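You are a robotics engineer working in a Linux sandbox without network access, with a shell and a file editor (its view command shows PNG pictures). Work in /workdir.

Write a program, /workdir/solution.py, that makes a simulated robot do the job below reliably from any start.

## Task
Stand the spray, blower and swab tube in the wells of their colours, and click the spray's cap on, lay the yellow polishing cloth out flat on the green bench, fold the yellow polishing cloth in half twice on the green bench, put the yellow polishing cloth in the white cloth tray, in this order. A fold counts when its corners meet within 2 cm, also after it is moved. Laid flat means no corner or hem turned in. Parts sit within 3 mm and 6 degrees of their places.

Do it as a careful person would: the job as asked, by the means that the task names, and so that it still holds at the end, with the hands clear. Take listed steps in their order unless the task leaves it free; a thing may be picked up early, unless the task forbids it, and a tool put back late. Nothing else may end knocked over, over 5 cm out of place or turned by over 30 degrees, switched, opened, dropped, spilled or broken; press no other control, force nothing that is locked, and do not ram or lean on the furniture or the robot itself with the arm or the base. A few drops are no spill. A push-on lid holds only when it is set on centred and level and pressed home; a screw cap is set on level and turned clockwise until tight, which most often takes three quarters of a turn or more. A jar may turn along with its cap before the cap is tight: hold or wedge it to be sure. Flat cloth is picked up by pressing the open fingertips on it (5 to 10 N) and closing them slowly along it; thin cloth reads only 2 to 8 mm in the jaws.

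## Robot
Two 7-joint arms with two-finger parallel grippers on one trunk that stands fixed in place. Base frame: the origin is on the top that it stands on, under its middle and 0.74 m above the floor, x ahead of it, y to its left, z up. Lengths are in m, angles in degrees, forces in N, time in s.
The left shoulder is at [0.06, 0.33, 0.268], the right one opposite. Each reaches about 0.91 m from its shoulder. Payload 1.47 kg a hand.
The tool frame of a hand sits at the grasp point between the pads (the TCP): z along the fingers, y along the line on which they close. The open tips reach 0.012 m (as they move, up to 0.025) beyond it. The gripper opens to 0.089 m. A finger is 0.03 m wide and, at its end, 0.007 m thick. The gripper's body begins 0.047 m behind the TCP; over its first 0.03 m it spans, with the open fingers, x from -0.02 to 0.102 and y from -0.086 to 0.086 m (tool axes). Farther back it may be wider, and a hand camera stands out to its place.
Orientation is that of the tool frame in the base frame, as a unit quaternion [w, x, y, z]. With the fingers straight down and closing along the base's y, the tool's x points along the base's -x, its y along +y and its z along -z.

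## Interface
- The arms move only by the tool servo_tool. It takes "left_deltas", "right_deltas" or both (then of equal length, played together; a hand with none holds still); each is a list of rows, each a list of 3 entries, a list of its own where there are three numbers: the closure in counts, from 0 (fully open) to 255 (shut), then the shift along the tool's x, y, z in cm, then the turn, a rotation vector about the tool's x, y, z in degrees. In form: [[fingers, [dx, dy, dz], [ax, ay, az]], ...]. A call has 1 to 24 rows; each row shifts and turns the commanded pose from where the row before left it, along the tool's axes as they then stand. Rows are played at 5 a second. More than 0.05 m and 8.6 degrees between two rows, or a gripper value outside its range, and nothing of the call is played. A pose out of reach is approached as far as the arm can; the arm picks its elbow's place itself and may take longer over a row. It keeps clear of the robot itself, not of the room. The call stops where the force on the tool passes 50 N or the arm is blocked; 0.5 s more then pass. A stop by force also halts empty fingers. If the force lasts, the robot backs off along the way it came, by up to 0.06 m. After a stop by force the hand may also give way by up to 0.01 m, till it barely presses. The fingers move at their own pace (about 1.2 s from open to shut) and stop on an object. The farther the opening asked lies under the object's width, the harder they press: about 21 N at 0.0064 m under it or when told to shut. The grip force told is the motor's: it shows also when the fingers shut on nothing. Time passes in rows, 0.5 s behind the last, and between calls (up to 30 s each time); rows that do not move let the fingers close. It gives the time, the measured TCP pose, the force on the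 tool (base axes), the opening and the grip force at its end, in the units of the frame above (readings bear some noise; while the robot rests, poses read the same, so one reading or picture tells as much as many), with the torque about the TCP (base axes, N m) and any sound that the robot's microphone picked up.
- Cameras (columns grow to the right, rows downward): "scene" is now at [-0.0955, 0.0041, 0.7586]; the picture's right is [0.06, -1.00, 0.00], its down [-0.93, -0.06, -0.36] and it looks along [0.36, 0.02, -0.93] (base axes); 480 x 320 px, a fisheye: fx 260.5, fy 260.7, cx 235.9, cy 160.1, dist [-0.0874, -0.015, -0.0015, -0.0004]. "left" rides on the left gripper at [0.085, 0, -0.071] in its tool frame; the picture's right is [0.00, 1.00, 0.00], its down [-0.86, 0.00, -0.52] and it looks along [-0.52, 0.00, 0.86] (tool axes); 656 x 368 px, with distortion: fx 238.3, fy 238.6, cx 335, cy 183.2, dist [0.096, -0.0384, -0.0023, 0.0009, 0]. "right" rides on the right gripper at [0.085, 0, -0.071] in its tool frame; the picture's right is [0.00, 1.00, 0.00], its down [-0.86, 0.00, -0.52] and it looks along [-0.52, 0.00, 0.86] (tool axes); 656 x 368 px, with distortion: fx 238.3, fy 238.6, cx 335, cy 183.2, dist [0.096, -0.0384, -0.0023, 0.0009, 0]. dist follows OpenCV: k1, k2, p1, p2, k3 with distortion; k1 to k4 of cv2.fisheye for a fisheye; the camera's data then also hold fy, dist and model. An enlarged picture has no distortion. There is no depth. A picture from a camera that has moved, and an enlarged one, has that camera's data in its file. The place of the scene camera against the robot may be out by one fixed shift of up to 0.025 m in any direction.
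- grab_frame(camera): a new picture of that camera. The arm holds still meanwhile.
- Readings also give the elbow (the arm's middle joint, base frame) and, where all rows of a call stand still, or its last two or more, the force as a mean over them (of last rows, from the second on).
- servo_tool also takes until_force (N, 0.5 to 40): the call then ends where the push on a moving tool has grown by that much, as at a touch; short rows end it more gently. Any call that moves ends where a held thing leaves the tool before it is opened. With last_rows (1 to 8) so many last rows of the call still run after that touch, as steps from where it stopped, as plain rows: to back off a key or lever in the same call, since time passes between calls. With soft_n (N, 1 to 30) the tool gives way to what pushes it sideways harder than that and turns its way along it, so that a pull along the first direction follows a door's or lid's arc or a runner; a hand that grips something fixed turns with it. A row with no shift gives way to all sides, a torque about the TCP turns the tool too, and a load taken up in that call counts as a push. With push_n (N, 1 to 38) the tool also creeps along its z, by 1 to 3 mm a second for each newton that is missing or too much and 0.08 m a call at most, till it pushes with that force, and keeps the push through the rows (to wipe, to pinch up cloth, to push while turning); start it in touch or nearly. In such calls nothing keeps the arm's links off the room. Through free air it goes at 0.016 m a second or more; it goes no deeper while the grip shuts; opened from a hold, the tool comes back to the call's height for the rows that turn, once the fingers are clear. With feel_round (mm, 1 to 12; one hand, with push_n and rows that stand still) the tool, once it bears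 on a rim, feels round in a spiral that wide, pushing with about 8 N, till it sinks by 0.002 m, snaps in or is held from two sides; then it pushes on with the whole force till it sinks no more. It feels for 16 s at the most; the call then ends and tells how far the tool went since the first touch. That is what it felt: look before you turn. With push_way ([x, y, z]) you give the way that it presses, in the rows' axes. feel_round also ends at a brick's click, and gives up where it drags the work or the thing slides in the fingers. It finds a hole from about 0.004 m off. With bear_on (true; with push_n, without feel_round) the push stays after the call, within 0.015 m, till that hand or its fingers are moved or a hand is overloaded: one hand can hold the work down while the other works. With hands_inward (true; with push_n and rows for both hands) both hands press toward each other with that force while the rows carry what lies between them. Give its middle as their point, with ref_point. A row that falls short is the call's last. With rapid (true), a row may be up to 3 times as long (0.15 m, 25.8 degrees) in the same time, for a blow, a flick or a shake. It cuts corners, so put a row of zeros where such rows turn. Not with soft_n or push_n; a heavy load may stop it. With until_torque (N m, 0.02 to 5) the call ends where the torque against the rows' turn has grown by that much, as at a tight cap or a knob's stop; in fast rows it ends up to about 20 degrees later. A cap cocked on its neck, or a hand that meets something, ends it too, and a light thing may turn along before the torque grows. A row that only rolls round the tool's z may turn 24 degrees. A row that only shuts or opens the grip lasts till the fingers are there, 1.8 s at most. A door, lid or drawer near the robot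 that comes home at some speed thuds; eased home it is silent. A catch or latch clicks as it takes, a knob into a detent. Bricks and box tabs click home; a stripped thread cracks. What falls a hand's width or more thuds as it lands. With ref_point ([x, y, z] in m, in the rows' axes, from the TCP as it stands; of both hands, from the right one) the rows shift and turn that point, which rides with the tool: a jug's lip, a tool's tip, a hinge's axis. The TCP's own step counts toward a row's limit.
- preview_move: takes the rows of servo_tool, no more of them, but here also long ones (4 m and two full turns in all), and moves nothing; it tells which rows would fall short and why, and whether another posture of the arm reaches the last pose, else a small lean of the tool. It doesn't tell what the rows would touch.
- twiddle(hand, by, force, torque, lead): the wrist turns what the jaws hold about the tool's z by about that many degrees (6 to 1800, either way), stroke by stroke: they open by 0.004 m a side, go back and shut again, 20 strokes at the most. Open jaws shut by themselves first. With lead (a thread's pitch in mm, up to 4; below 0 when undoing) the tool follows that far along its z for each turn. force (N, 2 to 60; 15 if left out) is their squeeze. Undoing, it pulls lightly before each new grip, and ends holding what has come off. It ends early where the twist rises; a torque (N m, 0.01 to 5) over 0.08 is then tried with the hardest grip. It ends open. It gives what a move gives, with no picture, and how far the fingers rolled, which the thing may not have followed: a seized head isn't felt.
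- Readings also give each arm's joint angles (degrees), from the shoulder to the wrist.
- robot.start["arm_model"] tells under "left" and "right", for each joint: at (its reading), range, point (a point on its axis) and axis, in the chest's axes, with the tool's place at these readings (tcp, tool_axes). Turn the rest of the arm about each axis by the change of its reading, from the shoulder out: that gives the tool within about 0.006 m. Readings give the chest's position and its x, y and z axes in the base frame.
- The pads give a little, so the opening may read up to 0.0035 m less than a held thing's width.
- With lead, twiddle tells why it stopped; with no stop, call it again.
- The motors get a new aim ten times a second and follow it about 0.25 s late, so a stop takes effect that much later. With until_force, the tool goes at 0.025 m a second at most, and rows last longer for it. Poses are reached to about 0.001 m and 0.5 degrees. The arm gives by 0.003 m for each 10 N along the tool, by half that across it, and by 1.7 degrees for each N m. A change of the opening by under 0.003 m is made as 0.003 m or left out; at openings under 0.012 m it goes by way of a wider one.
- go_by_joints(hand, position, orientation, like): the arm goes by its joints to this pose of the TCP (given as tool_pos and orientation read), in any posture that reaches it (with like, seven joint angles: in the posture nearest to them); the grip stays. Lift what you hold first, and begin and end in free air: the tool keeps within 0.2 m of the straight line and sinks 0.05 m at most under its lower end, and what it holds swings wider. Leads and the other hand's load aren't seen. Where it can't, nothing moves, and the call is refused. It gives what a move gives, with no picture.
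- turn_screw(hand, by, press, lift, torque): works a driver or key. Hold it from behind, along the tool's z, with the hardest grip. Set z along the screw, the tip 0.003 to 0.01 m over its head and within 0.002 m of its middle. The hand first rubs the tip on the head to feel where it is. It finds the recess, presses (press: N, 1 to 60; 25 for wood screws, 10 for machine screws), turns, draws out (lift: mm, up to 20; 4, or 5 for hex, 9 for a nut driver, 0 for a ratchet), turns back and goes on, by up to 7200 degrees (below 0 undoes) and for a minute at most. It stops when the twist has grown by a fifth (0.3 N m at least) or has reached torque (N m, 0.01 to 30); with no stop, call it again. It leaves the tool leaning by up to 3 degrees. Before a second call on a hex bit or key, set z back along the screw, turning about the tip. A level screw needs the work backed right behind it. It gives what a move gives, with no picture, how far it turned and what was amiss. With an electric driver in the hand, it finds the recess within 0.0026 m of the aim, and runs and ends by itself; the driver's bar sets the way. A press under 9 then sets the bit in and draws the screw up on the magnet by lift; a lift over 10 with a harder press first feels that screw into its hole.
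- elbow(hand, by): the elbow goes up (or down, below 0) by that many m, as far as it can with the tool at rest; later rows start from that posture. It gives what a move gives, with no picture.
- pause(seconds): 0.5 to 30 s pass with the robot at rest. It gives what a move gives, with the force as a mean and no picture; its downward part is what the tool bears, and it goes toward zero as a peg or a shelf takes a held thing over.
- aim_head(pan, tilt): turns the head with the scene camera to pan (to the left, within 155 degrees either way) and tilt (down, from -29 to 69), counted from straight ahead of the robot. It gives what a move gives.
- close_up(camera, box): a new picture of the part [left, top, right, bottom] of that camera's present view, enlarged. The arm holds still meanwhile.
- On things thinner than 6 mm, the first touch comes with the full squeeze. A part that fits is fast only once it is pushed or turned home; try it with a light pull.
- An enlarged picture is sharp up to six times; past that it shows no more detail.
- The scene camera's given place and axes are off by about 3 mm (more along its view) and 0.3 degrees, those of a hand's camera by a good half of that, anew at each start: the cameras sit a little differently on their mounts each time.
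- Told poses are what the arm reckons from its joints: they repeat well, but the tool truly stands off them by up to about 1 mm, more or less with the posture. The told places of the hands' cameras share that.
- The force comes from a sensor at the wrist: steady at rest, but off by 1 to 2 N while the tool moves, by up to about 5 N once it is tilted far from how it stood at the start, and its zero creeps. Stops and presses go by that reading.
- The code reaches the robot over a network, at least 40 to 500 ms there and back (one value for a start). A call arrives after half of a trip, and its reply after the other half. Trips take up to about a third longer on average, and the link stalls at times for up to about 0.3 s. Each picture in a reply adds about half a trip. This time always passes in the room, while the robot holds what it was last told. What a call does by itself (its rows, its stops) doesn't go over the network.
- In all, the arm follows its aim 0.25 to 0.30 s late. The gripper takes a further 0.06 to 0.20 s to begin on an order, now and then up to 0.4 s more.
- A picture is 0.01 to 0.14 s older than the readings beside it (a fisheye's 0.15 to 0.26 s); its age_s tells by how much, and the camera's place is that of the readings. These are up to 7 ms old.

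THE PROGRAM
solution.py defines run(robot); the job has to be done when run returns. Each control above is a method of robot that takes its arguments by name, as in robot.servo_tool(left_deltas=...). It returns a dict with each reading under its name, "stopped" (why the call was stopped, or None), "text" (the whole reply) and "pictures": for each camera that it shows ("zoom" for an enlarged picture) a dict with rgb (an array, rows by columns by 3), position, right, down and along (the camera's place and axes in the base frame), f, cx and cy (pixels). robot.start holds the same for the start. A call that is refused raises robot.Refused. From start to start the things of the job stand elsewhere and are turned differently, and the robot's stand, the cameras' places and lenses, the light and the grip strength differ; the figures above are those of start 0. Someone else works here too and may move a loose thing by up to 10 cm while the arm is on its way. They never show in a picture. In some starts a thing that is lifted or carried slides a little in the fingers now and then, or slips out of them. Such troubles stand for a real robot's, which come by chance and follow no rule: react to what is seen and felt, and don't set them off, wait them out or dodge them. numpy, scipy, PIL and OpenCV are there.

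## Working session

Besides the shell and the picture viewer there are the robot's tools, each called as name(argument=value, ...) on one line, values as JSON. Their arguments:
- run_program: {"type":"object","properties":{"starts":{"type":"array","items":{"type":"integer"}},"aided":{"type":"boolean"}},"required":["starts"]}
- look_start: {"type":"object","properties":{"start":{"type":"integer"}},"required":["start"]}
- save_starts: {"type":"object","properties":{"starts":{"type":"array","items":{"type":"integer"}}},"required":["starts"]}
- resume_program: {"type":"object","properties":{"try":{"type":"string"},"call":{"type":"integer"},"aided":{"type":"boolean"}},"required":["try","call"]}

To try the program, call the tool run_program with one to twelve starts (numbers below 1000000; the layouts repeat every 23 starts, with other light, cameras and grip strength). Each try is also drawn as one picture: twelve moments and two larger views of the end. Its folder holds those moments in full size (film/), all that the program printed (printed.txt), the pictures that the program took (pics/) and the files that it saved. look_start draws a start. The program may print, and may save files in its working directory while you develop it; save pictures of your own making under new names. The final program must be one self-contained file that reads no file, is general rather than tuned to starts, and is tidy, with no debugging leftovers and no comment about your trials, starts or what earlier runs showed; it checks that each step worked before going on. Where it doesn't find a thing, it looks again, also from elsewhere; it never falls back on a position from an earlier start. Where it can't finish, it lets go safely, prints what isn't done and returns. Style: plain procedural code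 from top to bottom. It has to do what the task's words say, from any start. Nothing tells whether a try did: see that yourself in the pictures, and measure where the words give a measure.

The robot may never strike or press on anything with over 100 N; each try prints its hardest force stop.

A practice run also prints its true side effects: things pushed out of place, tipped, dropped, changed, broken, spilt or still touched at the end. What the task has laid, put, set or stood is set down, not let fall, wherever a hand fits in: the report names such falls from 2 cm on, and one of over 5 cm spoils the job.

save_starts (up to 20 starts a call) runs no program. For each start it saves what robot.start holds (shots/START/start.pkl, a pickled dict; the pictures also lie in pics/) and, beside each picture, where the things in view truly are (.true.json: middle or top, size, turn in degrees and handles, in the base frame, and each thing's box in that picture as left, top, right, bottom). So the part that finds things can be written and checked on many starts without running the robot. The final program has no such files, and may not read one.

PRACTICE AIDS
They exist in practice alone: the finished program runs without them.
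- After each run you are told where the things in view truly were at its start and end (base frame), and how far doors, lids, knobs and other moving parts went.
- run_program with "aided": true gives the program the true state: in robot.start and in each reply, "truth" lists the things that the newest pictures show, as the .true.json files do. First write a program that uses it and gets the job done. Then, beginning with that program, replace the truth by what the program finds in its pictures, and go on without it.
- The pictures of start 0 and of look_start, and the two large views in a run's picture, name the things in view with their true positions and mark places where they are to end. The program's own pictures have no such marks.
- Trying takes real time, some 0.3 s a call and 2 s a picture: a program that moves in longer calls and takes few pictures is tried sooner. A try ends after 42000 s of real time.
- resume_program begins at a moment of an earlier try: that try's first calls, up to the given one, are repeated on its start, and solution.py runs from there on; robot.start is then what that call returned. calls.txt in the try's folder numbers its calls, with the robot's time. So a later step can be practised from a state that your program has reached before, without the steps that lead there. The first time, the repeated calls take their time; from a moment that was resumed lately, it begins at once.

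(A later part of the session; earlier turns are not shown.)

```bash
cd /workdir/runs/004_start0; ls -R . | head -70; cat calls.txt; head -c 9000 printed.txt | cut -c1-700
```

```text
.:
calls.txt
film
film.png
pics
printed.txt
solution.py

./film:
00_0s.png
01_0s.png
02_0s.png
03_6s.png
04_6s.png
05_6s.png
06_6s.png
07_6s.png
08_6s.png
09_8s.png
10_8s.png
11_8s.png

./pics:
000_left.json
000_left.png
000_right.json
000_right.png
000_scene.json
000_scene.png
001_zoom.json
001_zoom.png
002_zoom.json
002_zoom.png
006_left.json
006_left.png
007_right.json
007_right.png
008_zoom.json
008_zoom.png
011_right.json
011_right.png
1 0.1 s close_up
2 0.2 s close_up
3 0.3 s preview_move
4 1.8 s servo_tool
5 3.9 s servo_tool
6 4.0 s grab_frame
7 4.1 s grab_frame
8 4.2 s close_up
9 6.1 s servo_tool
10 6.2 s grab_frame
11 7.8 s pause
4.23 times; it has an f, cx and cy of its own
{'position': array([-0.0955,  0.0041,  0.7586]), 'right': array([ 0.0635, -0.998 ,  0.    ]), 'down': array([-0.9316, -0.0592, -0.3587]), 'along': array([ 0.358 ,  0.0228, -0.9335]), 'f': 1101.7, 'cx': 525.8, 'cy': 313.2, 'age_s': 0.2, 'rgb': (480, 480, 3)} 0.7577419281005859
3.46 times; it has an f, cx and cy of its own 1.4047589302062988
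{'stopped': None, 'text': 'every row is in reach', 'every row is in reach': '', 'truth': [{'name': 'cleaner spray', 'centre': [0.187, -0.299, 0.055], 'size': [0.034, 0.034, 0.11], 'yaw': -18.0, 'tilt': 0, 'foot_top_z': [0.0, 0.11]}, {'name': 'dust blower', 'centre': [0.369, -0.332, 0.063], 'size': [0.046, 0.046, 0.125], 'yaw': -144.0, 'tilt': 0, 'foot_top_z': [0.0, 0.125]}, {'name': 'swab tube', 'centre': [0.44, -0.323, 0.045], 'size': [0.03, 0.03, 0.09], 'yaw': -63.0, 'tilt': 0, 'foot_top_z': [0.0, 0.09]}, {'name': 'spray cap', 'centre': [0.25, -0.308, 0.015], 'size': [0.027, 0.027, 0.03], 'yaw': 83.0, 'tilt': 0, 'foot_top_z': [0.0, 0.03]}, {'name': 'yellow polishing cloth', 'centre': [0.26
clock: 1.8
left_tool_pos: [0.4618, 0.0306, 0.3201]
left_orientation: [0.0, 0.0, 1.0, 0.0]
left_wrist_force: [0.0, 0.0, 0.1]
left_torque: [0.0, 0.0, 0.0]
left_width: 0.0888
left_finger_force: 0.1
left_joint angles: [26.5, 4.3, 10.7, 96.8, -0.8, 78.9, -142.7]
left_elbow: [0.1212, 0.289, 0.556]
right_tool_pos: [0.3994, -0.2499, 0.2197]
right_orientation: [0.0, 0.001, 1.0, -0.002]
right_wrist_force: [0.1, -0.3, -0.2]
right_torque: [0.03, 0.01, 0.01]
right_width: 0.0888
right_finger_force: 0.2
right_joint angles: [-44.3, -37.3, 49.5, 139.3, 29.3, 69.7, 167.7]
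right_elbow: [-0.0202, -0.196, 0.5221]
right joints allow a turn about the tool's z of: [40.0, -360.0]
chest position: [-0.0002, 0.0002, 0.2679]
chest axes: [[1.0, 0.0, 0.0], [0.0, 1.0, 0.0], [0.0, 0.0, 1.0]]
head pan, tilt: [3.6, 69.0] ['stopped', 'text', 'clock', 'left_tool_pos', 'left_orientation', 'left_wrist_force', 'left_torque', 'left_width', 'left_finger_force', 'left_joint angles', 'left_elbow', 'right_tool_pos', 'right_orientation', 'right_wrist_force', 'right_torque', 'right_width', 'right_finger_force', 'right_joint angles', 'right_elbow', "right joints allow a turn about the tool's z of", 'chest position', 'chest axes', 'head pan, tilt', 'truth', 'pictures'] [] 2.9043331146240234
clock: 3.9
left_tool_pos: [0.3593, 0.2199, 0.2495]
left_orientation: [0.001, 0.0, 1.0, -0.001]
left_wrist_force: [0.3, -0.1, 0.1]
left_torque: [0.0, 0.03, 0.0]
left_width: 0.0888
left_finger_force: 0.0
left_joint angles: [20.3, -30.8, -0.1, 141.8, 0.0, 68.9, -159.8]
left_elbow: [-0.039, 0.3669, 0.5469]
right_tool_pos: [0.3999, -0.2503, 0.2201]
right_orientation: [0.0, 0.0, 1.0, 0.0]
right_wrist_force: [0.1, -0.3, -0.2]
right_torque: [0.04, 0.02, 0.0]
right_width: 0.0888
right_finger_force: 0.1
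right_joint angles: [-44.4, -37.1, 49.4, 139.1, 29.3, 69.8, 167.6]
right_elbow: [-0.019, -0.197, 0.5219]
left joints allow a turn about the tool's z of: [90.0, -360.0]
chest position: [-0.0002, 0.0002, 0.2679]
chest axes: [[1.0, 0.0001, 0.0], [-0.0001, 1.0, 0.0], [0.0, 0.0, 1.0]]
head pan, tilt: [3.6, 69.0] 4.680697441101074
taken ['stopped', 'text', 'taken', 'truth', 'pictures'] 5.298287868499756
5.925486087799072
2.15 times; it has an f, cx and cy of its own 6.485001564025879
{'position': array([ 0.3147, -0.2498,  0.2914]), 'right': array([4.e-04, 1.e+00, 4.e-04]), 'down': array([ 8.560e-01, -5.000e-04,  5.169e-01]), 'along': array([ 5.169e-01,  1.000e-04, -8.560e-01]), 'f': 512.7, 'cx': 238.7, 'cy': 336.8, 'age_s': 0.029, 'rgb': (373, 656, 3)} 6.485074758529663
clock: 6.1
left_tool_pos: [0.3597, 0.2195, 0.2498]
left_orientation: [0.001, 0.0, 1.0, 0.0]
left_wrist_force: [-0.1, -0.1, 0.0]
left_torque: [0.01, -0.03, 0.0]
left_width: 0.0888
left_finger_force: 0.1
left_joint angles: [20.3, -30.7, -0.1, 141.7, 0.0, 68.9, -159.7]
left_elbow: [-0.038, 0.3661, 0.547]
right_tool_pos: [0.4501, -0.1189, 0.1395]
right_orientation: [-0.001, 0.0, 1.0, -0.001]
right_wrist_force: [0.1, -0.5, 0.0]
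right_torque: [0.07, 0.02, 0.0]
right_width: 0.0888
right_finger_force: 0.1
right_joint angles: [-69.3, -46.7, 87.1, 126.4, 51.6, 67.9, 170.9]
right_elbow: [0.035, -0.1139, 0.4709]
right joints allow a turn about the tool's z of: [10.0, -360.0]
chest position: [-0.0002, 0.0002, 0.2679]
chest axes: [[1.0, 0.0001, 0.0], [-0.0001, 1.0, 0.0], [0.0, 0.0, 1.0]]
head pan, tilt: [3.6, 69.0]
9.081942319869995
clock: 7.8
left_tool_pos: [0.3597, 0.2195, 0.2498]
left_orientation: [0.001, 0.0, 1.0, 0.0]
left_wrist_force: [-0.1, -0.1, -0.2]
left_mean force: [0.06, -0.06, -0.08]
left_torque: [0.0, -0.02, 0.01]
left_width: 0.0888
left_finger_force: 0.1
left_joint angles: [20.3, -30.7, -0.1, 141.7, 0.0, 69.0, -159.7]
left_elbow: [-0.038, 0.3661, 0.547]
right_tool_pos: [0.4499, -0.1192, 0.1397]
right_orientation: [0.0, 0.0, 1.0, 0.0]
right_wrist_force: [0.1, -0.3, -0.2]
right_mean force: [0.14, -0.31, -0.19]
right_torque: [0.05, 0.01, 0.0]
right_width: 0.0888
right_finger_force: 0.2
right_joint angles: [-69.2, -46.6, 87.0, 126.5, 51.6, 67.8, 170.9]
right_elbow: [0.0341, -0.1139, 0.471]
chest position: [-0.0002, 0.0002, 0.2679]
chest axes: [[1.0, 0.0, 0.0], [0.0, 1.0, 0.0], [0.0, 0.0, 1.0]]
head pan, tilt: [3.6, 69.0] 10.390071868896484
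[{'name': 'cleaner spray', 'centre': [0.187, -0.299, 0.055], 'size': [0.034, 0.034, 0.11], 'yaw': -18.0, 'tilt': 0, 'foot_top_z': [0.0, 0.11]}, {'name': 'dust blower', 'centre': [0.369, -0.332, 0.063], 'size': [0.046, 0.046, 0.125], 'yaw': -144.0, 'tilt': 0, 'foot_top_z': [0.0, 0.125]}, {'name': 'swab tube', 'centre': [0.44, -0.323, 0.045], 'size': [0.03, 0.03, 0.09], 'yaw': -63.0, 'tilt': 0, 'foot_top_z': [0.0, 0.09]}, {'name': 'spray cap', 'centre': [0.25, -0.308, 0.015], 'size': [0.027, 0.027, 0.03], 'yaw': 83.0, 'tilt': 0, 'foot_top_z': [0.0, 0.03]}, {'name': 'yellow polishing cloth', 'centre': [0.266, 0.229, 0.017], 'corners': [[0.375, 0.208, 0.018], [0.296, 0.308, 0.031], [0.203, 0.335
```

View /workdir/runs/004_start0/film.png

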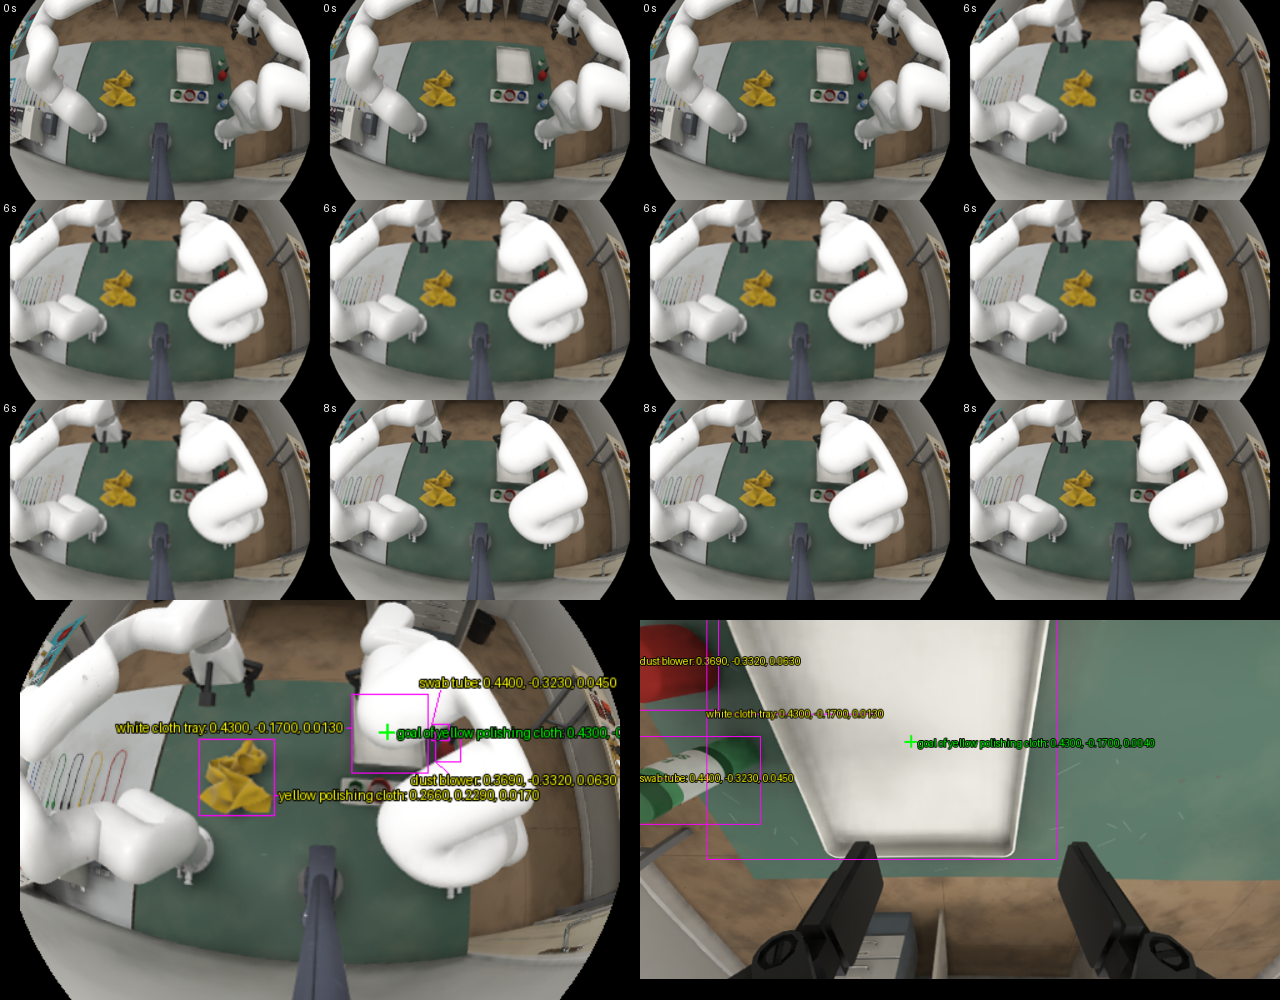

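```bash
cd /workdir; cat > dev/mont.py <<'E'
import sys, cv2, numpy as np
def mont(files, out, cols=2, w=None):
    ims=[cv2.imread(f) for f in files]
    if w: ims=[cv2.resize(i,(w,int(i.shape[0]*w/i.shape[1])),interpolation=cv2.INTER_AREA) for i in ims]
    for i,f in zip(ims,files): cv2.putText(i,'/'.join(f.split('/')[-1:])[:-4],(4,14),0,0.45,(255,255,0),1)
    H=max(i.shape[0] for i in ims); W=max(i.shape[1] for i in ims)
    rows=(len(ims)+cols-1)//cols
    o=np.zeros((rows*H,cols*W,3),np.uint8)
    for k,i in enumerate(ims): o[k//cols*H:k//cols*H+i.shape[0],k%cols*W:k%cols*W+i.shape[1]]=i
    cv2.imwrite(out,o)
if __name__=='__main__':
    mont(sys.argv[4:],sys.argv[1],int(sys.argv[2]),int(sys.argv[3]))
E
cd runs/004_start0/pics; python3 /workdir/dev/mont.py /workdir/out/m.png 2 0 001_zoom.png 002_zoom.png 006_left.png 007_right.png 008_zoom.png 011_right.png
```

```text
(no output)
```

View /workdir/out/m.png

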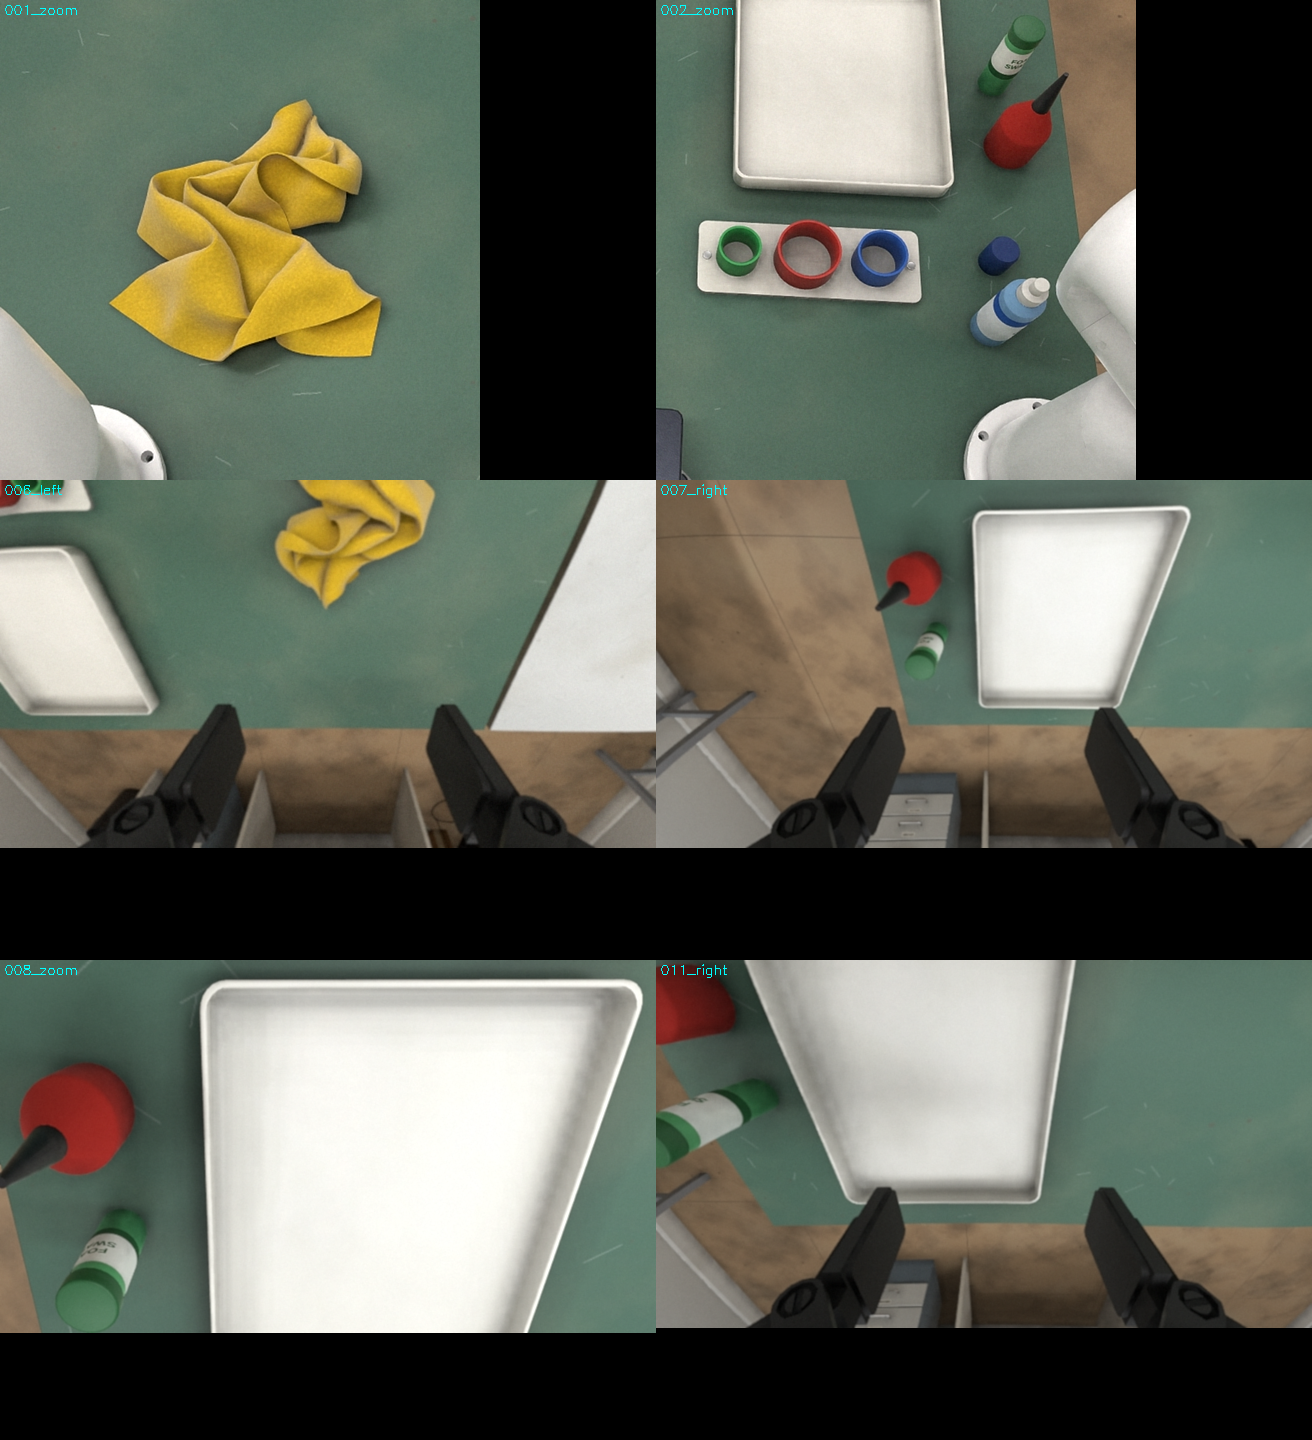

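```bash
cd /workdir; cat > dev/base.py <<'E'
import numpy as np, time, pickle, cv2
from scipy.spatial.transform import Rotation as Rot
np.set_printoptions(precision=4,suppress=True,linewidth=150)
B={}
HANDS=('left','right')
def begin(robot):
    B['robot']=robot; B['now']=dict(robot.start); B['t0']=time.time(); B['n']=0
    B['grip']={h:(255 if robot.start.get(h+'_width',1)<0.012 else 0) for h in HANDS}
def call(name,**kw):
    t=time.time()
    r=getattr(B['robot'],name)(**kw); B['n']+=1
    if 'clock' in r: B['now']=r
    if r.get('truth'): B['truth']=r['truth']
    if r['stopped']: print('STOP',name,r['stopped'])
    return r
def pose(h):
    r=B['now']; q=r[h+'_orientation']
    return np.array(r[h+'_tool_pos']), Rot.from_quat([q[1],q[2],q[3],q[0]]).as_matrix()
def show(tag,h):
    r=B['now']
    print(f"#{B['n']} {tag} t={r['clock']} real={time.time()-B['t0']:.0f}",h,r[h+'_tool_pos'],'F',r[h+'_wrist_force'],'w',r[h+'_width'],r[h+'_finger_force'],'J',r[h+'_joint angles'])
def down(yaw,tilt=0):
    """yaw: direction of the tool's x (camera side); tilt>0 leans the fingers toward the tool's x"""
    return Rot.from_euler('z',yaw,degrees=True).as_matrix()@np.diag([1.,-1,-1])@Rot.from_euler('y',tilt,degrees=True).as_matrix()
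def line(a,b,n):
    rv=Rot.from_matrix(a[1].T@b[1]).as_rotvec()
    return [(a[0]+(b[0]-a[0])*k/n,a[1]@Rot.from_rotvec(rv*k/n).as_matrix()) for k in range(1,n+1)]
def nrows(a,b,step):
    return int(max(np.linalg.norm(b[0]-a[0])/step,np.degrees(Rot.from_matrix(a[1].T@b[1]).magnitude())/8))+1
def play(paths,grips={},**kw):
    n=len(next(iter(paths.values())))
    rows={}
    for h,path in paths.items():
        g=grips.get(h,B['grip'][h]); g=np.broadcast_to(g,n); a=pose(h); rows[h]=[]
        for k,b in enumerate(path):
            rows[h].append([int(g[k]),(a[1].T@(b[0]-a[0])*100).tolist(),np.degrees(Rot.from_matrix(a[1].T@b[1]).as_rotvec()).tolist()]); a=b
        B['grip'][h]=int(g[-1])
    for k in range(0,n,24):
        r=call('servo_tool',**{h+'_deltas':v[k:k+24] for h,v in rows.items()},**kw)
        if r['stopped']: break
    return r
def move(goals,step=0.04,grips={},**kw):
    goals={h:(np.array(g[0],float),pose(h)[1] if g[1] is None else g[1]) for h,g in goals.items()}
    n=max(nrows(pose(h),g,step) for h,g in goals.items())
    return play({h:line(pose(h),g,n) for h,g in goals.items()},grips,**kw)
def go(h,p,R=None,step=0.04,grip=None,**kw):
    return move({h:(p,R)},step,{} if grip is None else {h:grip},**kw)
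def fingers(h,g,**kw):
    return play({h:[pose(h)]*np.size(g)},{h:g},**kw)
def quat(R):
    q=Rot.from_matrix(R).as_quat(); return [q[3],q[0],q[1],q[2]]
def joints_to(h,p,R,like=None):
    return call('go_by_joints',hand=h,position=list(map(float,p)),orientation=quat(R),**({} if like is None else {'like':list(map(float,like))}))
def cloth():
    for t in B.get('truth',[]):
        if 'own_corners' in t: return t
def zoom(cam,box):
    return call('close_up',camera=cam,box=[int(b) for b in box])['pictures']['zoom']
def frame(cam):
    return call('grab_frame',camera=cam)['pictures'][cam]
E
cat > dev/e1.py <<'E'
def run(robot):
    begin(robot)
    h='left'
    joints_to(h,[0.45,0.1,0.15],down(0),[0,0,0,60,0,60,0]); show('j',h)
    for g in [0,64,128,160,192,224,255]:
        fingers(h,g); show(f'g{g}',h)
        go(h,[0.45,0.1,0.035])
        r=go(h,[0.45,0.1,0.0],step=0.002,until_force=4); show('touch',h)
        if g==0: print(r['text'])
        call('pause',seconds=0.5); show('pause',h)
        go(h,[0.45,0.1,0.035]); show('up',h)
    fingers(h,160)
    go(h,[0.45,0.1,0.15])
    c=np.array(cloth()['own_corners'][3]); 
    go(h,[0.19,0.155,0.12],down(-45)); show('hover',h)
    frame(h)
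    go(h,[0.19,0.155,0.04]); show('hover',h)
    r=go(h,[0.19,0.155,0.0],step=0.002,until_force=3); show('touch',h)
    frame(h)
    r=fingers(h,[160]*4+list(np.linspace(160,255,10))+[255]*2,push_n=7); show('pinch',h); print(r['text'])
    frame(h)
    go(h,[0.19,0.155,0.08],step=0.02); show('lift',h); print(cloth())
    frame(h)
    go(h,[0.33,0.15,0.5],step=0.03); show('lift',h); print(cloth())
    frame(h); zoom('scene',[100,0,300,200]); print(cloth())
    joints_to('right',[0.35,-0.2,0.25],down(90,-70)); show('r','right')
    frame('right'); print(cloth())
E
cat dev/base.py dev/e1.py > solution.py
```

```text
(no output)
```

run_program(starts=[0], aided=true)

```text
start 0: the program ran to its end; ended at 78 s after 52 calls; force stops 0; side effects: polishing cloth is still touched; picture: runs/005_start0/film.png
truly, at the start (base frame, m): cleaner spray middle [0.187, -0.299, 0.055], turned -18.0 degrees; dust blower middle [0.369, -0.332, 0.063], turned -144.0 degrees; swab tube middle [0.44, -0.323, 0.045], turned -63.0 degrees; spray cap middle [0.25, -0.308, 0.015], turned 83.0 degrees; yellow polishing cloth middle [0.266, 0.229, 0.017], its own corners [[0.305, 0.191, 0.001], [0.375, 0.208, 0.018], [0.203, 0.335, 0.002], [0.173, 0.137, 0.001]], 25% lying open; green bench top [0.21, 0.05, 0.0], turned 90.0 degrees; white cloth tray top [0.43, -0.17, 0.004], turned 90.0 degrees; white cloth tray middle [0.43, -0.17, 0.013], turned 90.0 degrees
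truly, at the end (base frame, m): cleaner spray middle [0.187, -0.299, 0.055], turned -18.0 degrees; dust blower middle [0.369, -0.332, 0.063], turned -144.0 degrees; swab tube middle [0.44, -0.323, 0.045], turned -63.0 degrees; spray cap middle [0.25, -0.308, 0.015], turned 83.0 degrees; yellow polishing cloth middle [0.342, 0.147, 0.275], its own corners [[0.285, 0.202, 0.138], [0.414, 0.138, 0.061], [0.243, 0.123, 0.302], [0.328, 0.146, 0.465]], 12% lying open; green bench top [0.21, 0.05, 0.0], turned 90.0 degrees; white cloth tray top [0.43, -0.17, 0.004], turned 90.0 degrees; white cloth tray middle [0.43, -0.17, 0.013], turned 90.0 degrees
0271]
left_orientation: [0.001, 0.924, -0.382, 0.002]
left_wrist_force: [-0.2, 1.2, 5.2]
left_mean force: [0.15, 0.89, 6.94]
left_torque: [-0.04, -0.07, 0.0]
left_width: 0.0048
left_finger_force: 2.9
left_joint angles: [49.2, -22.4, 6.7, 179.4, 6.6, 22.8, 4.5]
left_elbow: [0.014, 0.3741, 0.5591]
right_tool_pos: [0.456, -0.3725, 0.2644]
right_orientation: [0.0, 0.0, 1.0, 0.0]
right_wrist_force: [0.1, -0.3, -0.3]
right_mean force: [0.11, 0.03, -0.02]
right_torque: [0.03, 0.01, 0.0]
right_width: 0.0888
right_finger_force: 0.0
right_joint angles: [-58.2, -22.3, 45.5, 125.9, 16.6, 71.0, 159.5]
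right_elbow: [0.051, -0.245, 0.5529]
left joints allow a turn about the tool's z of: [230.0, -100.0]
chest position: [-0.0002, 0.0002, 0.2679]
chest axes: [[1.0, 0.0, 0.0], [0.0, 1.0, 0.0001], [0.0, -0.0001, 1.0]]
head pan, tilt: [3.6, 69.0]
#46 lift t=69.3 real=129 left [0.1889, 0.1563, 0.0769] F [0.2, 0.0, -0.2] w 0.0027 20.8 J [49.1, -39.6, 6.3, 177.7, 6.0, 41.9, 4.6]
{'name': 'yellow polishing cloth', 'centre': [0.264, 0.226, 0.02], 'corners': [[0.375, 0.208, 0.018], [0.195, 0.331, 0.002], [0.153, 0.223, 0.014], [0.211, 0.132, 0.055]], 'top_z': 0.067, 'own_corners': [[0.305, 0.191, 0.001], [0.375, 0.208, 0.018], [0.195, 0.331, 0.002], [0.186, 0.151, 0.041]], 'lies_open': 0.24}
#48 lift t=73.1 real=142 left [0.3311, 0.1503, 0.5003] F [0.1, -0.3, -0.4] w 0.0027 21.3 J [40.6, -19.7, -4.8, 90.4, -1.7, 109.2, -9.4]
{'name': 'yellow polishing cloth', 'centre': [0.347, 0.151, 0.275], 'corners': [[0.432, 0.147, 0.064], [0.293, 0.21, 0.139], [0.248, 0.127, 0.299], [0.376, 0.079, 0.104]], 'top_z': 0.49, 'own_corners': [[0.293, 0.21, 0.139], [0.432, 0.147, 0.064], [0.248, 0.127, 0.299], [0.328, 0.146, 0.465]], 'lies_open': 0.13}
{'name': 'yellow polishing cloth', 'centre': [0.343, 0.151, 0.275], 'corners': [[0.424, 0.156, 0.063], [0.332, 0.217, 0.219], [0.232, 0.13, 0.306], [0.376, 0.081, 0.104]], 'top_z': 0.49, 'own_corners': [[0.261, 0.183, 0.138], [0.424, 0.156, 0.063], [0.232, 0.13, 0.306], [0.328, 0.146, 0.465]], 'lies_open': 0.13}
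#51 r t=77.9 real=163 right [0.3504, -0.2, 0.2499] F [-0.6, -0.7, -0.6] w 0.0888 0.0 J [42.6, 10.9, 11.6, 117.3, -38.2, 113.7, -29.1]
{'name': 'yellow polishing cloth', 'centre': [0.342, 0.147, 0.275], 'corners': [[0.414, 0.137, 0.061], [0.312, 0.212, 0.239], [0.242, 0.124, 0.302], [0.362, 0.068, 0.106]], 'top_z': 0.49, 'own_corners': [[0.286, 0.202, 0.138], [0.414, 0.137, 0.061], [0.242, 0.124, 0.302], [0.328, 0.146, 0.465]], 'lies_open': 0.12}
```

```bash
cd /workdir/runs/005_start0; grep -E '^#|STOP' printed.txt | cut -c1-220; head -30 printed.txt | cut -c1-200; ls pics; cd pics; python3 /workdir/dev/mont.py /workdir/out/m.png 2 0 $(ls *.png | grep -v ^000)
```

```text
#1 j t=4.2 real=3 left [0.4498, 0.1005, 0.1496] F [0.0, 0.2, -0.4] w 0.0888 0.0 J [26.1, 2.6, 4.4, 127.7, -0.3, 50.0, 30.8]
#2 g0 t=5.1 real=4 left [0.4499, 0.1004, 0.15] F [0.2, 0.1, -0.1] w 0.0888 0.1 J [26.1, 2.5, 4.5, 127.6, -0.3, 50.0, 30.7]
STOP servo_tool stopped in row 14 (left hand): the force on the tool changed by as much as was asked; the commanded pose now lies on the row's line, as far along as the tool got
#4 touch t=9.8 real=8 left [0.4504, 0.0994, 0.0123] F [0.1, 0.3, 0.4] w 0.0888 0.0 J [31.4, 19.9, -0.8, 132.2, 0.6, 28.0, 30.1]
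#5 pause t=10.9 real=9 left [0.4504, 0.0993, 0.0123] F [0.0, 0.1, 0.1] w 0.0888 0.1 J [31.4, 19.9, -0.8, 132.2, 0.6, 28.0, 30.1]
#6 up t=11.7 real=10 left [0.4491, 0.1, 0.0347] F [0.0, -0.2, -0.5] w 0.0888 0.0 J [31.5, 16.3, -0.9, 132.5, 0.4, 31.4, 30.3]
#7 g64 t=13.2 real=11 left [0.4495, 0.0996, 0.035] F [0.0, -0.2, -0.1] w 0.0668 0.1 J [31.5, 16.3, -0.8, 132.4, 0.4, 31.4, 30.3]
STOP servo_tool stopped in row 10 (left hand): the force on the tool changed by as much as was asked; the commanded pose now lies on the row's line, as far along as the tool got
#9 touch t=16.6 real=14 left [0.4506, 0.0993, 0.0196] F [0.2, -0.2, 0.0] w 0.0668 0.2 J [31.3, 18.8, -0.7, 132.2, 0.5, 29.1, 30.1]
#10 pause t=17.7 real=16 left [0.4506, 0.0993, 0.0196] F [-0.1, -0.3, 0.0] w 0.0668 0.1 J [31.4, 18.8, -0.8, 132.2, 0.5, 29.1, 30.2]
#11 up t=18.6 real=17 left [0.4493, 0.1011, 0.034] F [0.0, -0.4, -0.2] w 0.0668 0.1 J [31.3, 16.4, -0.8, 132.5, 0.4, 31.2, 30.2]
#12 g128 t=20.0 real=18 left [0.4495, 0.1005, 0.0353] F [0.1, 0.0, -0.4] w 0.0441 0.1 J [31.3, 16.3, -0.8, 132.5, 0.4, 31.4, 30.2]
STOP servo_tool stopped in row 8 (left hand): the force on the tool changed by as much as was asked; the commanded pose now lies on the row's line, as far along as the tool got
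#14 touch t=23.0 real=20 left [0.4506, 0.0994, 0.0238] F [0.0, 0.1, 0.5] w 0.0441 0.0 J [31.3, 18.2, -0.7, 132.2, 0.4, 29.7, 30.2]
#15 pause t=24.1 real=22 left [0.4507, 0.0993, 0.0238] F [0.1, 0.2, 0.3] w 0.0441 0.0 J [31.3, 18.2, -0.7, 132.2, 0.4, 29.7, 30.2]
#16 up t=25.1 real=23 left [0.4494, 0.1006, 0.0344] F [0.0, 0.0, -0.5] w 0.0441 0.2 J [31.3, 16.4, -0.7, 132.5, 0.3, 31.3, 30.2]
#17 g160 t=26.3 real=24 left [0.4495, 0.1007, 0.0344] F [0.3, 0.0, -0.4] w 0.0328 0.1 J [31.2, 16.4, -0.7, 132.5, 0.3, 31.3, 30.2]
STOP servo_tool stopped in row 8 (left hand): the force on the tool changed by as much as was asked; the commanded pose now lies on the row's line, as far along as the tool got
#19 touch t=29.2 real=26 left [0.4503, 0.0995, 0.0245] F [-0.5, 0.2, 0.7] w 0.0328 0.0 J [31.2, 18.0, -0.6, 132.2, 0.4, 29.9, 30.3]
#20 pause t=30.4 real=28 left [0.4503, 0.0995, 0.0245] F [-0.3, 0.4, 0.1] w 0.0328 0.1 J [31.2, 18.0, -0.6, 132.2, 0.4, 29.9, 30.3]
#21 up t=31.2 real=28 left [0.45, 0.1007, 0.0346] F [0.1, 0.0, -0.1] w 0.0328 0.0 J [31.1, 16.4, -0.7, 132.4, 0.3, 31.4, 30.2]
#22 g192 t=32.4 real=29 left [0.45, 0.1007, 0.0345] F [0.1, -0.1, -0.3] w 0.0221 0.0 J [31.1, 16.4, -0.7, 132.4, 0.3, 31.4, 30.2]
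STOP servo_tool stopped in row 8 (left hand): the force on the tool changed by as much as was asked; the commanded pose now lies on the row's line, as far along as the tool got
#24 touch t=35.4 real=32 left [0.4497, 0.0995, 0.0253] F [0.3, 0.1, 0.7] w 0.0221 0.0 J [31.2, 17.8, -0.6, 132.4, 0.3, 29.9, 30.4]
#25 pause t=36.4 real=33 left [0.4497, 0.0994, 0.0253] F [0.2, -0.1, 0.2] w 0.0221 0.2 J [31.2, 17.8, -0.6, 132.4, 0.3, 29.9, 30.4]
#26 up t=37.3 real=34 left [0.4503, 0.1003, 0.0346] F [0.1, -0.4, -0.1] w 0.0221 0.1 J [31.1, 16.4, -0.6, 132.3, 0.3, 31.4, 30.3]
#27 g224 t=38.5 real=35 left [0.4501, 0.1, 0.0346] F [0.0, 0.0, -0.3] w 0.0107 0.1 J [31.1, 16.5, -0.6, 132.3, 0.3, 31.4, 30.3]
STOP servo_tool stopped in row 7 (left hand): the force on the tool changed by as much as was asked; the commanded pose now lies on the row's line, as far along as the tool got
#29 touch t=41.4 real=37 left [0.4502, 0.0998, 0.0253] F [-0.1, 0.1, 0.4] w 0.0107 0.0 J [31.1, 17.9, -0.5, 132.2, 0.3, 30.0, 30.3]
#30 pause t=42.5 real=38 left [0.4503, 0.0998, 0.0253] F [0.0, 0.0, 0.1] w 0.0107 0.1 J [31.1, 17.9, -0.5, 132.2, 0.3, 30.0, 30.3]
#31 up t=43.4 real=39 left [0.4498, 0.1002, 0.0346] F [0.1, -0.2, -0.3] w 0.0107 0.0 J [31.1, 16.4, -0.5, 132.4, 0.2, 31.4, 30.3]
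#32 g255 t=44.6 real=40 left [0.4499, 0.1001, 0.0347] F [0.1, -0.3, -0.2] w 0.0 16.9 J [31.1, 16.4, -0.5, 132.3, 0.2, 31.4, 30.3]
STOP servo_tool stopped in row 8 (left hand): the force on the tool changed by as much as was asked; the commanded pose now lies on the row's line, as far along as the tool got
#34 touch t=47.6 real=43 left [0.4502, 0.1001, 0.0244] F [0.1, -0.1, 0.3] w 0.0 17.1 J [31.0, 18.0, -0.5, 132.4, 0.2, 29.8, 30.3]
#35 pause t=48.7 real=44 left [0.4502, 0.1001, 0.0244] F [0.4, 0.0, 0.5] w 0.0 17.1 J [31.0, 18.0, -0.5, 132.4, 0.2, 29.8, 30.3]
#36 up t=49.5 real=45 left [0.4494, 0.1003, 0.0344] F [-0.1, -0.4, -0.3] w 0.0 16.9 J [31.0, 16.4, -0.5, 132.4, 0.2, 31.3, 30.4]
#39 hover t=54.2 real=49 left [0.1908, 0.1549, 0.1193] F [0.1, -0.2, 0.0] w 0.0328 0.1 J [49.0, -48.2, 5.3, 173.8, 4.8, 53.8, 4.8]
#41 hover t=55.4 real=53 left [0.1897, 0.1561, 0.0406] F [0.0, -0.2, 0.0] w 0.0328 0.0 J [49.3, -28.0, 6.3, 179.4, 6.5, 28.5, 4.4]
STOP servo_tool stopped in row 9 (left hand): the force on the tool changed by as much as was asked; the commanded pose now lies on the row's line, as far along as the tool got
#42 touch t=57.9 real=65 left [0.19, 0.1549, 0.0274] F [-0.1, 0.3, 1.8] w 0.0332 0.2 J [49.4, -22.7, 6.6, 179.6, 6.7, 22.9, 4.5]
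#44 pinch t=67.4 real=118 left [0.1905, 0.1545, 0.0271] F [-0.2, 1.2, 5.2] w 0.0048 2.9 J [49.2, -22.4, 6.7, 179.4, 6.6, 22.8, 4.5]
#46 lift t=69.3 real=129 left [0.1889, 0.1563, 0.0769] F [0.2, 0.0, -0.2] w 0.0027 20.8 J [49.1, -39.6, 6.3, 177.7, 6.0, 41.9, 4.6]
#48 lift t=73.1 real=142 left [0.3311, 0.1503, 0.5003] F [0.1, -0.3, -0.4] w 0.0027 21.3 J [40.6, -19.7, -4.8, 90.4, -1.7, 109.2, -9.4]
#51 r t=77.9 real=163 right [0.3504, -0.2, 0.2499] F [-0.6, -0.7, -0.6] w 0.0888 0.0 J [42.6, 10.9, 11.6, 117.3, -38.2, 113.7, -29.1]
#1 j t=4.2 real=3 left [0.4498, 0.1005, 0.1496] F [0.0, 0.2, -0.4] w 0.0888 0.0 J [26.1, 2.6, 4.4, 127.7, -0.3, 50.0, 30.8]
#2 g0 t=5.1 real=4 left [0.4499, 0.1004, 0.15] F [0.2, 0.1, -0.1] w 0.0888 0.1 J [26.1, 2.5, 4.5, 127.6, -0.3, 50.0, 30.7]
STOP servo_tool stopped in row 14 (left hand): the force on the tool changed by as much as was asked; the commanded pose now lies on the row's line, as far along as the tool got
#4 touch t=9.8 real=8 left [0.4504, 0.0994, 0.0123] F [0.1, 0.3, 0.4] w 0.0888 0.0 J [31.4, 19.9, -0.8, 132.2, 0.6, 28.0, 30.1]
clock: 9.8
left_tool_pos: [0.4504, 0.0994, 0.0123]
left_orientation: [0.0, 1.0, 0.0, -0.001]
left_wrist_force: [0.1, 0.3, 0.4]
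left_torque: [-0.03, 0.01, 0.01]
left_width: 0.0888
left_finger_force: 0.0
left_joint angles: [31.4, 19.9, -0.8, 132.2, 0.6, 28.0, 30.1]
left_elbow: [0.1881, 0.2529, 0.526]
right_tool_pos: [0.456, -0.3725, 0.2645]
right_orientation: [0.0, 0.0, 1.0, 0.0]
right_wrist_force: [0.1, 0.0, 0.1]
right_torque: [0.0, 0.01, 0.0]
right_width: 0.0888
right_finger_force: 0.0
right_joint angles: [-58.2, -22.3, 45.5, 125.9, 16.6, 71.0, 159.5]
right_elbow: [0.0512, -0.2451, 0.553]
left joints allow a turn about the tool's z of: [250.0, -190.0]
chest position: [-0.0002, 0.0002, 0.2679]
chest axes: [[1.0, 0.0, 0.0], [0.0, 1.0, 0.0], [0.0, 0.0, 1.0]]
head pan, tilt: [3.6, 69.0]
stopped in row 14 (left hand): the force on the tool changed by as much as was asked; the commanded pose now lies on the row's line, as far along as the tool got
#5 pause t=10.9 real=9 left [0.4504, 0.0993, 0.0123] F [0.0, 0.1, 0.1] w 0.0888 0.1 J [31.4, 19.9, -0.8, 132.2, 0.6, 28.0, 30.1]
#6 up t=11.7 real=10 left [0.4491, 0.1, 0.0347] F [0.0, -0.2, -0.5] w 0.0888 0.0 J [31.5, 16.3, -0.9, 132.5, 0.4, 31.4, 30.3]
#7 g64 t=13.2 real=11 left [0.4495, 0.0996, 0.035] F [0.0, -0.2, -0.1] w 0.0668 0.1 J [31.5, 16.3, -0.8, 132.4, 0.4, 31.4, 30.3]
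STOP servo_tool stopped in row 10 (left hand): the force on the tool changed by as much as was asked; the commanded pose now lies on the row's line, as far along as the tool got
000_left.json
000_left.png
000_right.json
000_right.png
000_scene.json
000_scene.png
049_left.json
049_left.png
052_left.json
052_left.png
055_left.json
055_left.png
057_left.json
057_left.png
060_left.json
060_left.png
061_zoom.json
061_zoom.png
063_right.json
063_right.png
```

View /workdir/out/m.png

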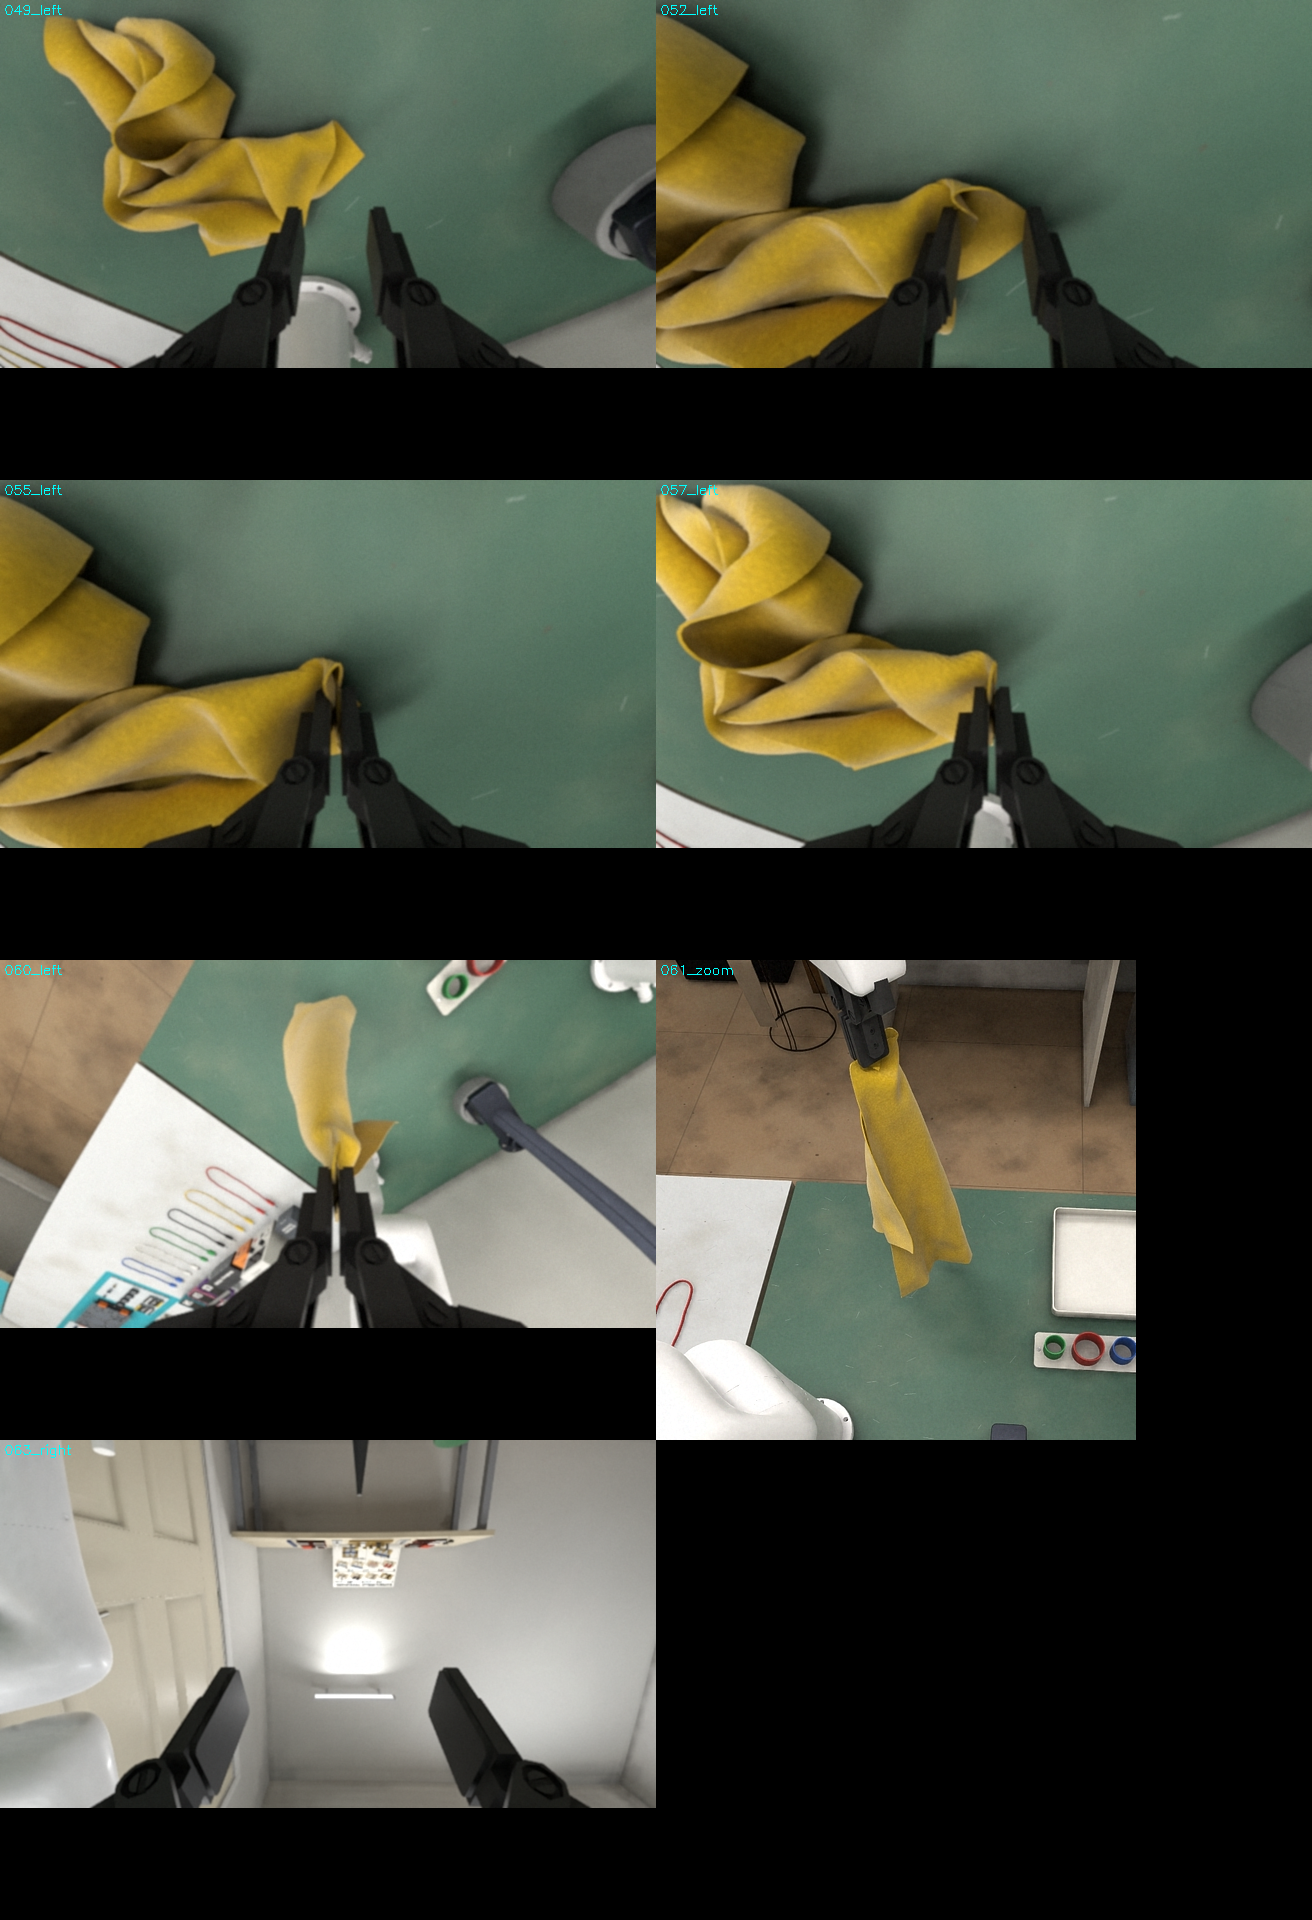

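```bash
cd /workdir; which gcc g++ cc clang; python3 -c "import numba" ; python3 -c "import matplotlib"; python3 -c "import sklearn"; 
cat > dev/e2.py <<'E'
def run(robot):
    begin(robot)
    print('left',B['now']['left_joint angles'],'right',B['now']['right_joint angles'])
    out={'start':robot.start,'pics':[]}
    for h,s in (('right',-1),('left',1)):
        try:
            joints_to(h,[0.42,s*0.47,0.30],down(s*20),[s*-20*s*-1*-1,0,0,100,0,80,0]); show('park',h)
        except robot.Refused as e: print('refused',e)
    r=call('aim_head',pan=0,tilt=69)
    p=frame('scene'); out['pics'].append(p); out['truth']=B.get('truth')
    c=np.array(cloth()['centre'])-p['position']
    d=np.array([p['right']@c,p['down']@c,p['along']@c]); th=np.arctan2(np.hypot(d[0],d[1]),d[2])
    u,v=np.array([p['cx'],p['cy']])+d[:2]/np.hypot(d[0],d[1])*th*(1-0.087*th*th)*p['f']
    out['pics'].append(zoom('scene',[u-50,v-45,u+50,v+45]))
    out['pics'].append(zoom('scene',[240,60,400,167]))
    out['pics'].append(zoom('scene',[240,150,400,257]))
    out['pics'].append(frame('right'))
    pickle.dump(out,open('out.pkl','wb'))
E
cat dev/base.py dev/e2.py > solution.py
```

```text
which: no gcc in (/usr/local/sbin:/usr/local/bin:/usr/sbin:/usr/bin:/sbin:/bin)
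which: no g++ in (/usr/local/sbin:/usr/local/bin:/usr/sbin:/usr/bin:/sbin:/bin)
which: no cc in (/usr/local/sbin:/usr/local/bin:/usr/sbin:/usr/bin:/sbin:/bin)
which: no clang in (/usr/local/sbin:/usr/local/bin:/usr/sbin:/usr/bin:/sbin:/bin)
Traceback (most recent call last):
  File "<string>", line 1, in <module>
    import numba
ModuleNotFoundError: No module named 'numba'
Traceback (most recent call last):
  File "<string>", line 1, in <module>
    import matplotlib
ModuleNotFoundError: No module named 'matplotlib'
Traceback (most recent call last):
  File "<string>", line 1, in <module>
    import sklearn
ModuleNotFoundError: No module named 'sklearn'
```

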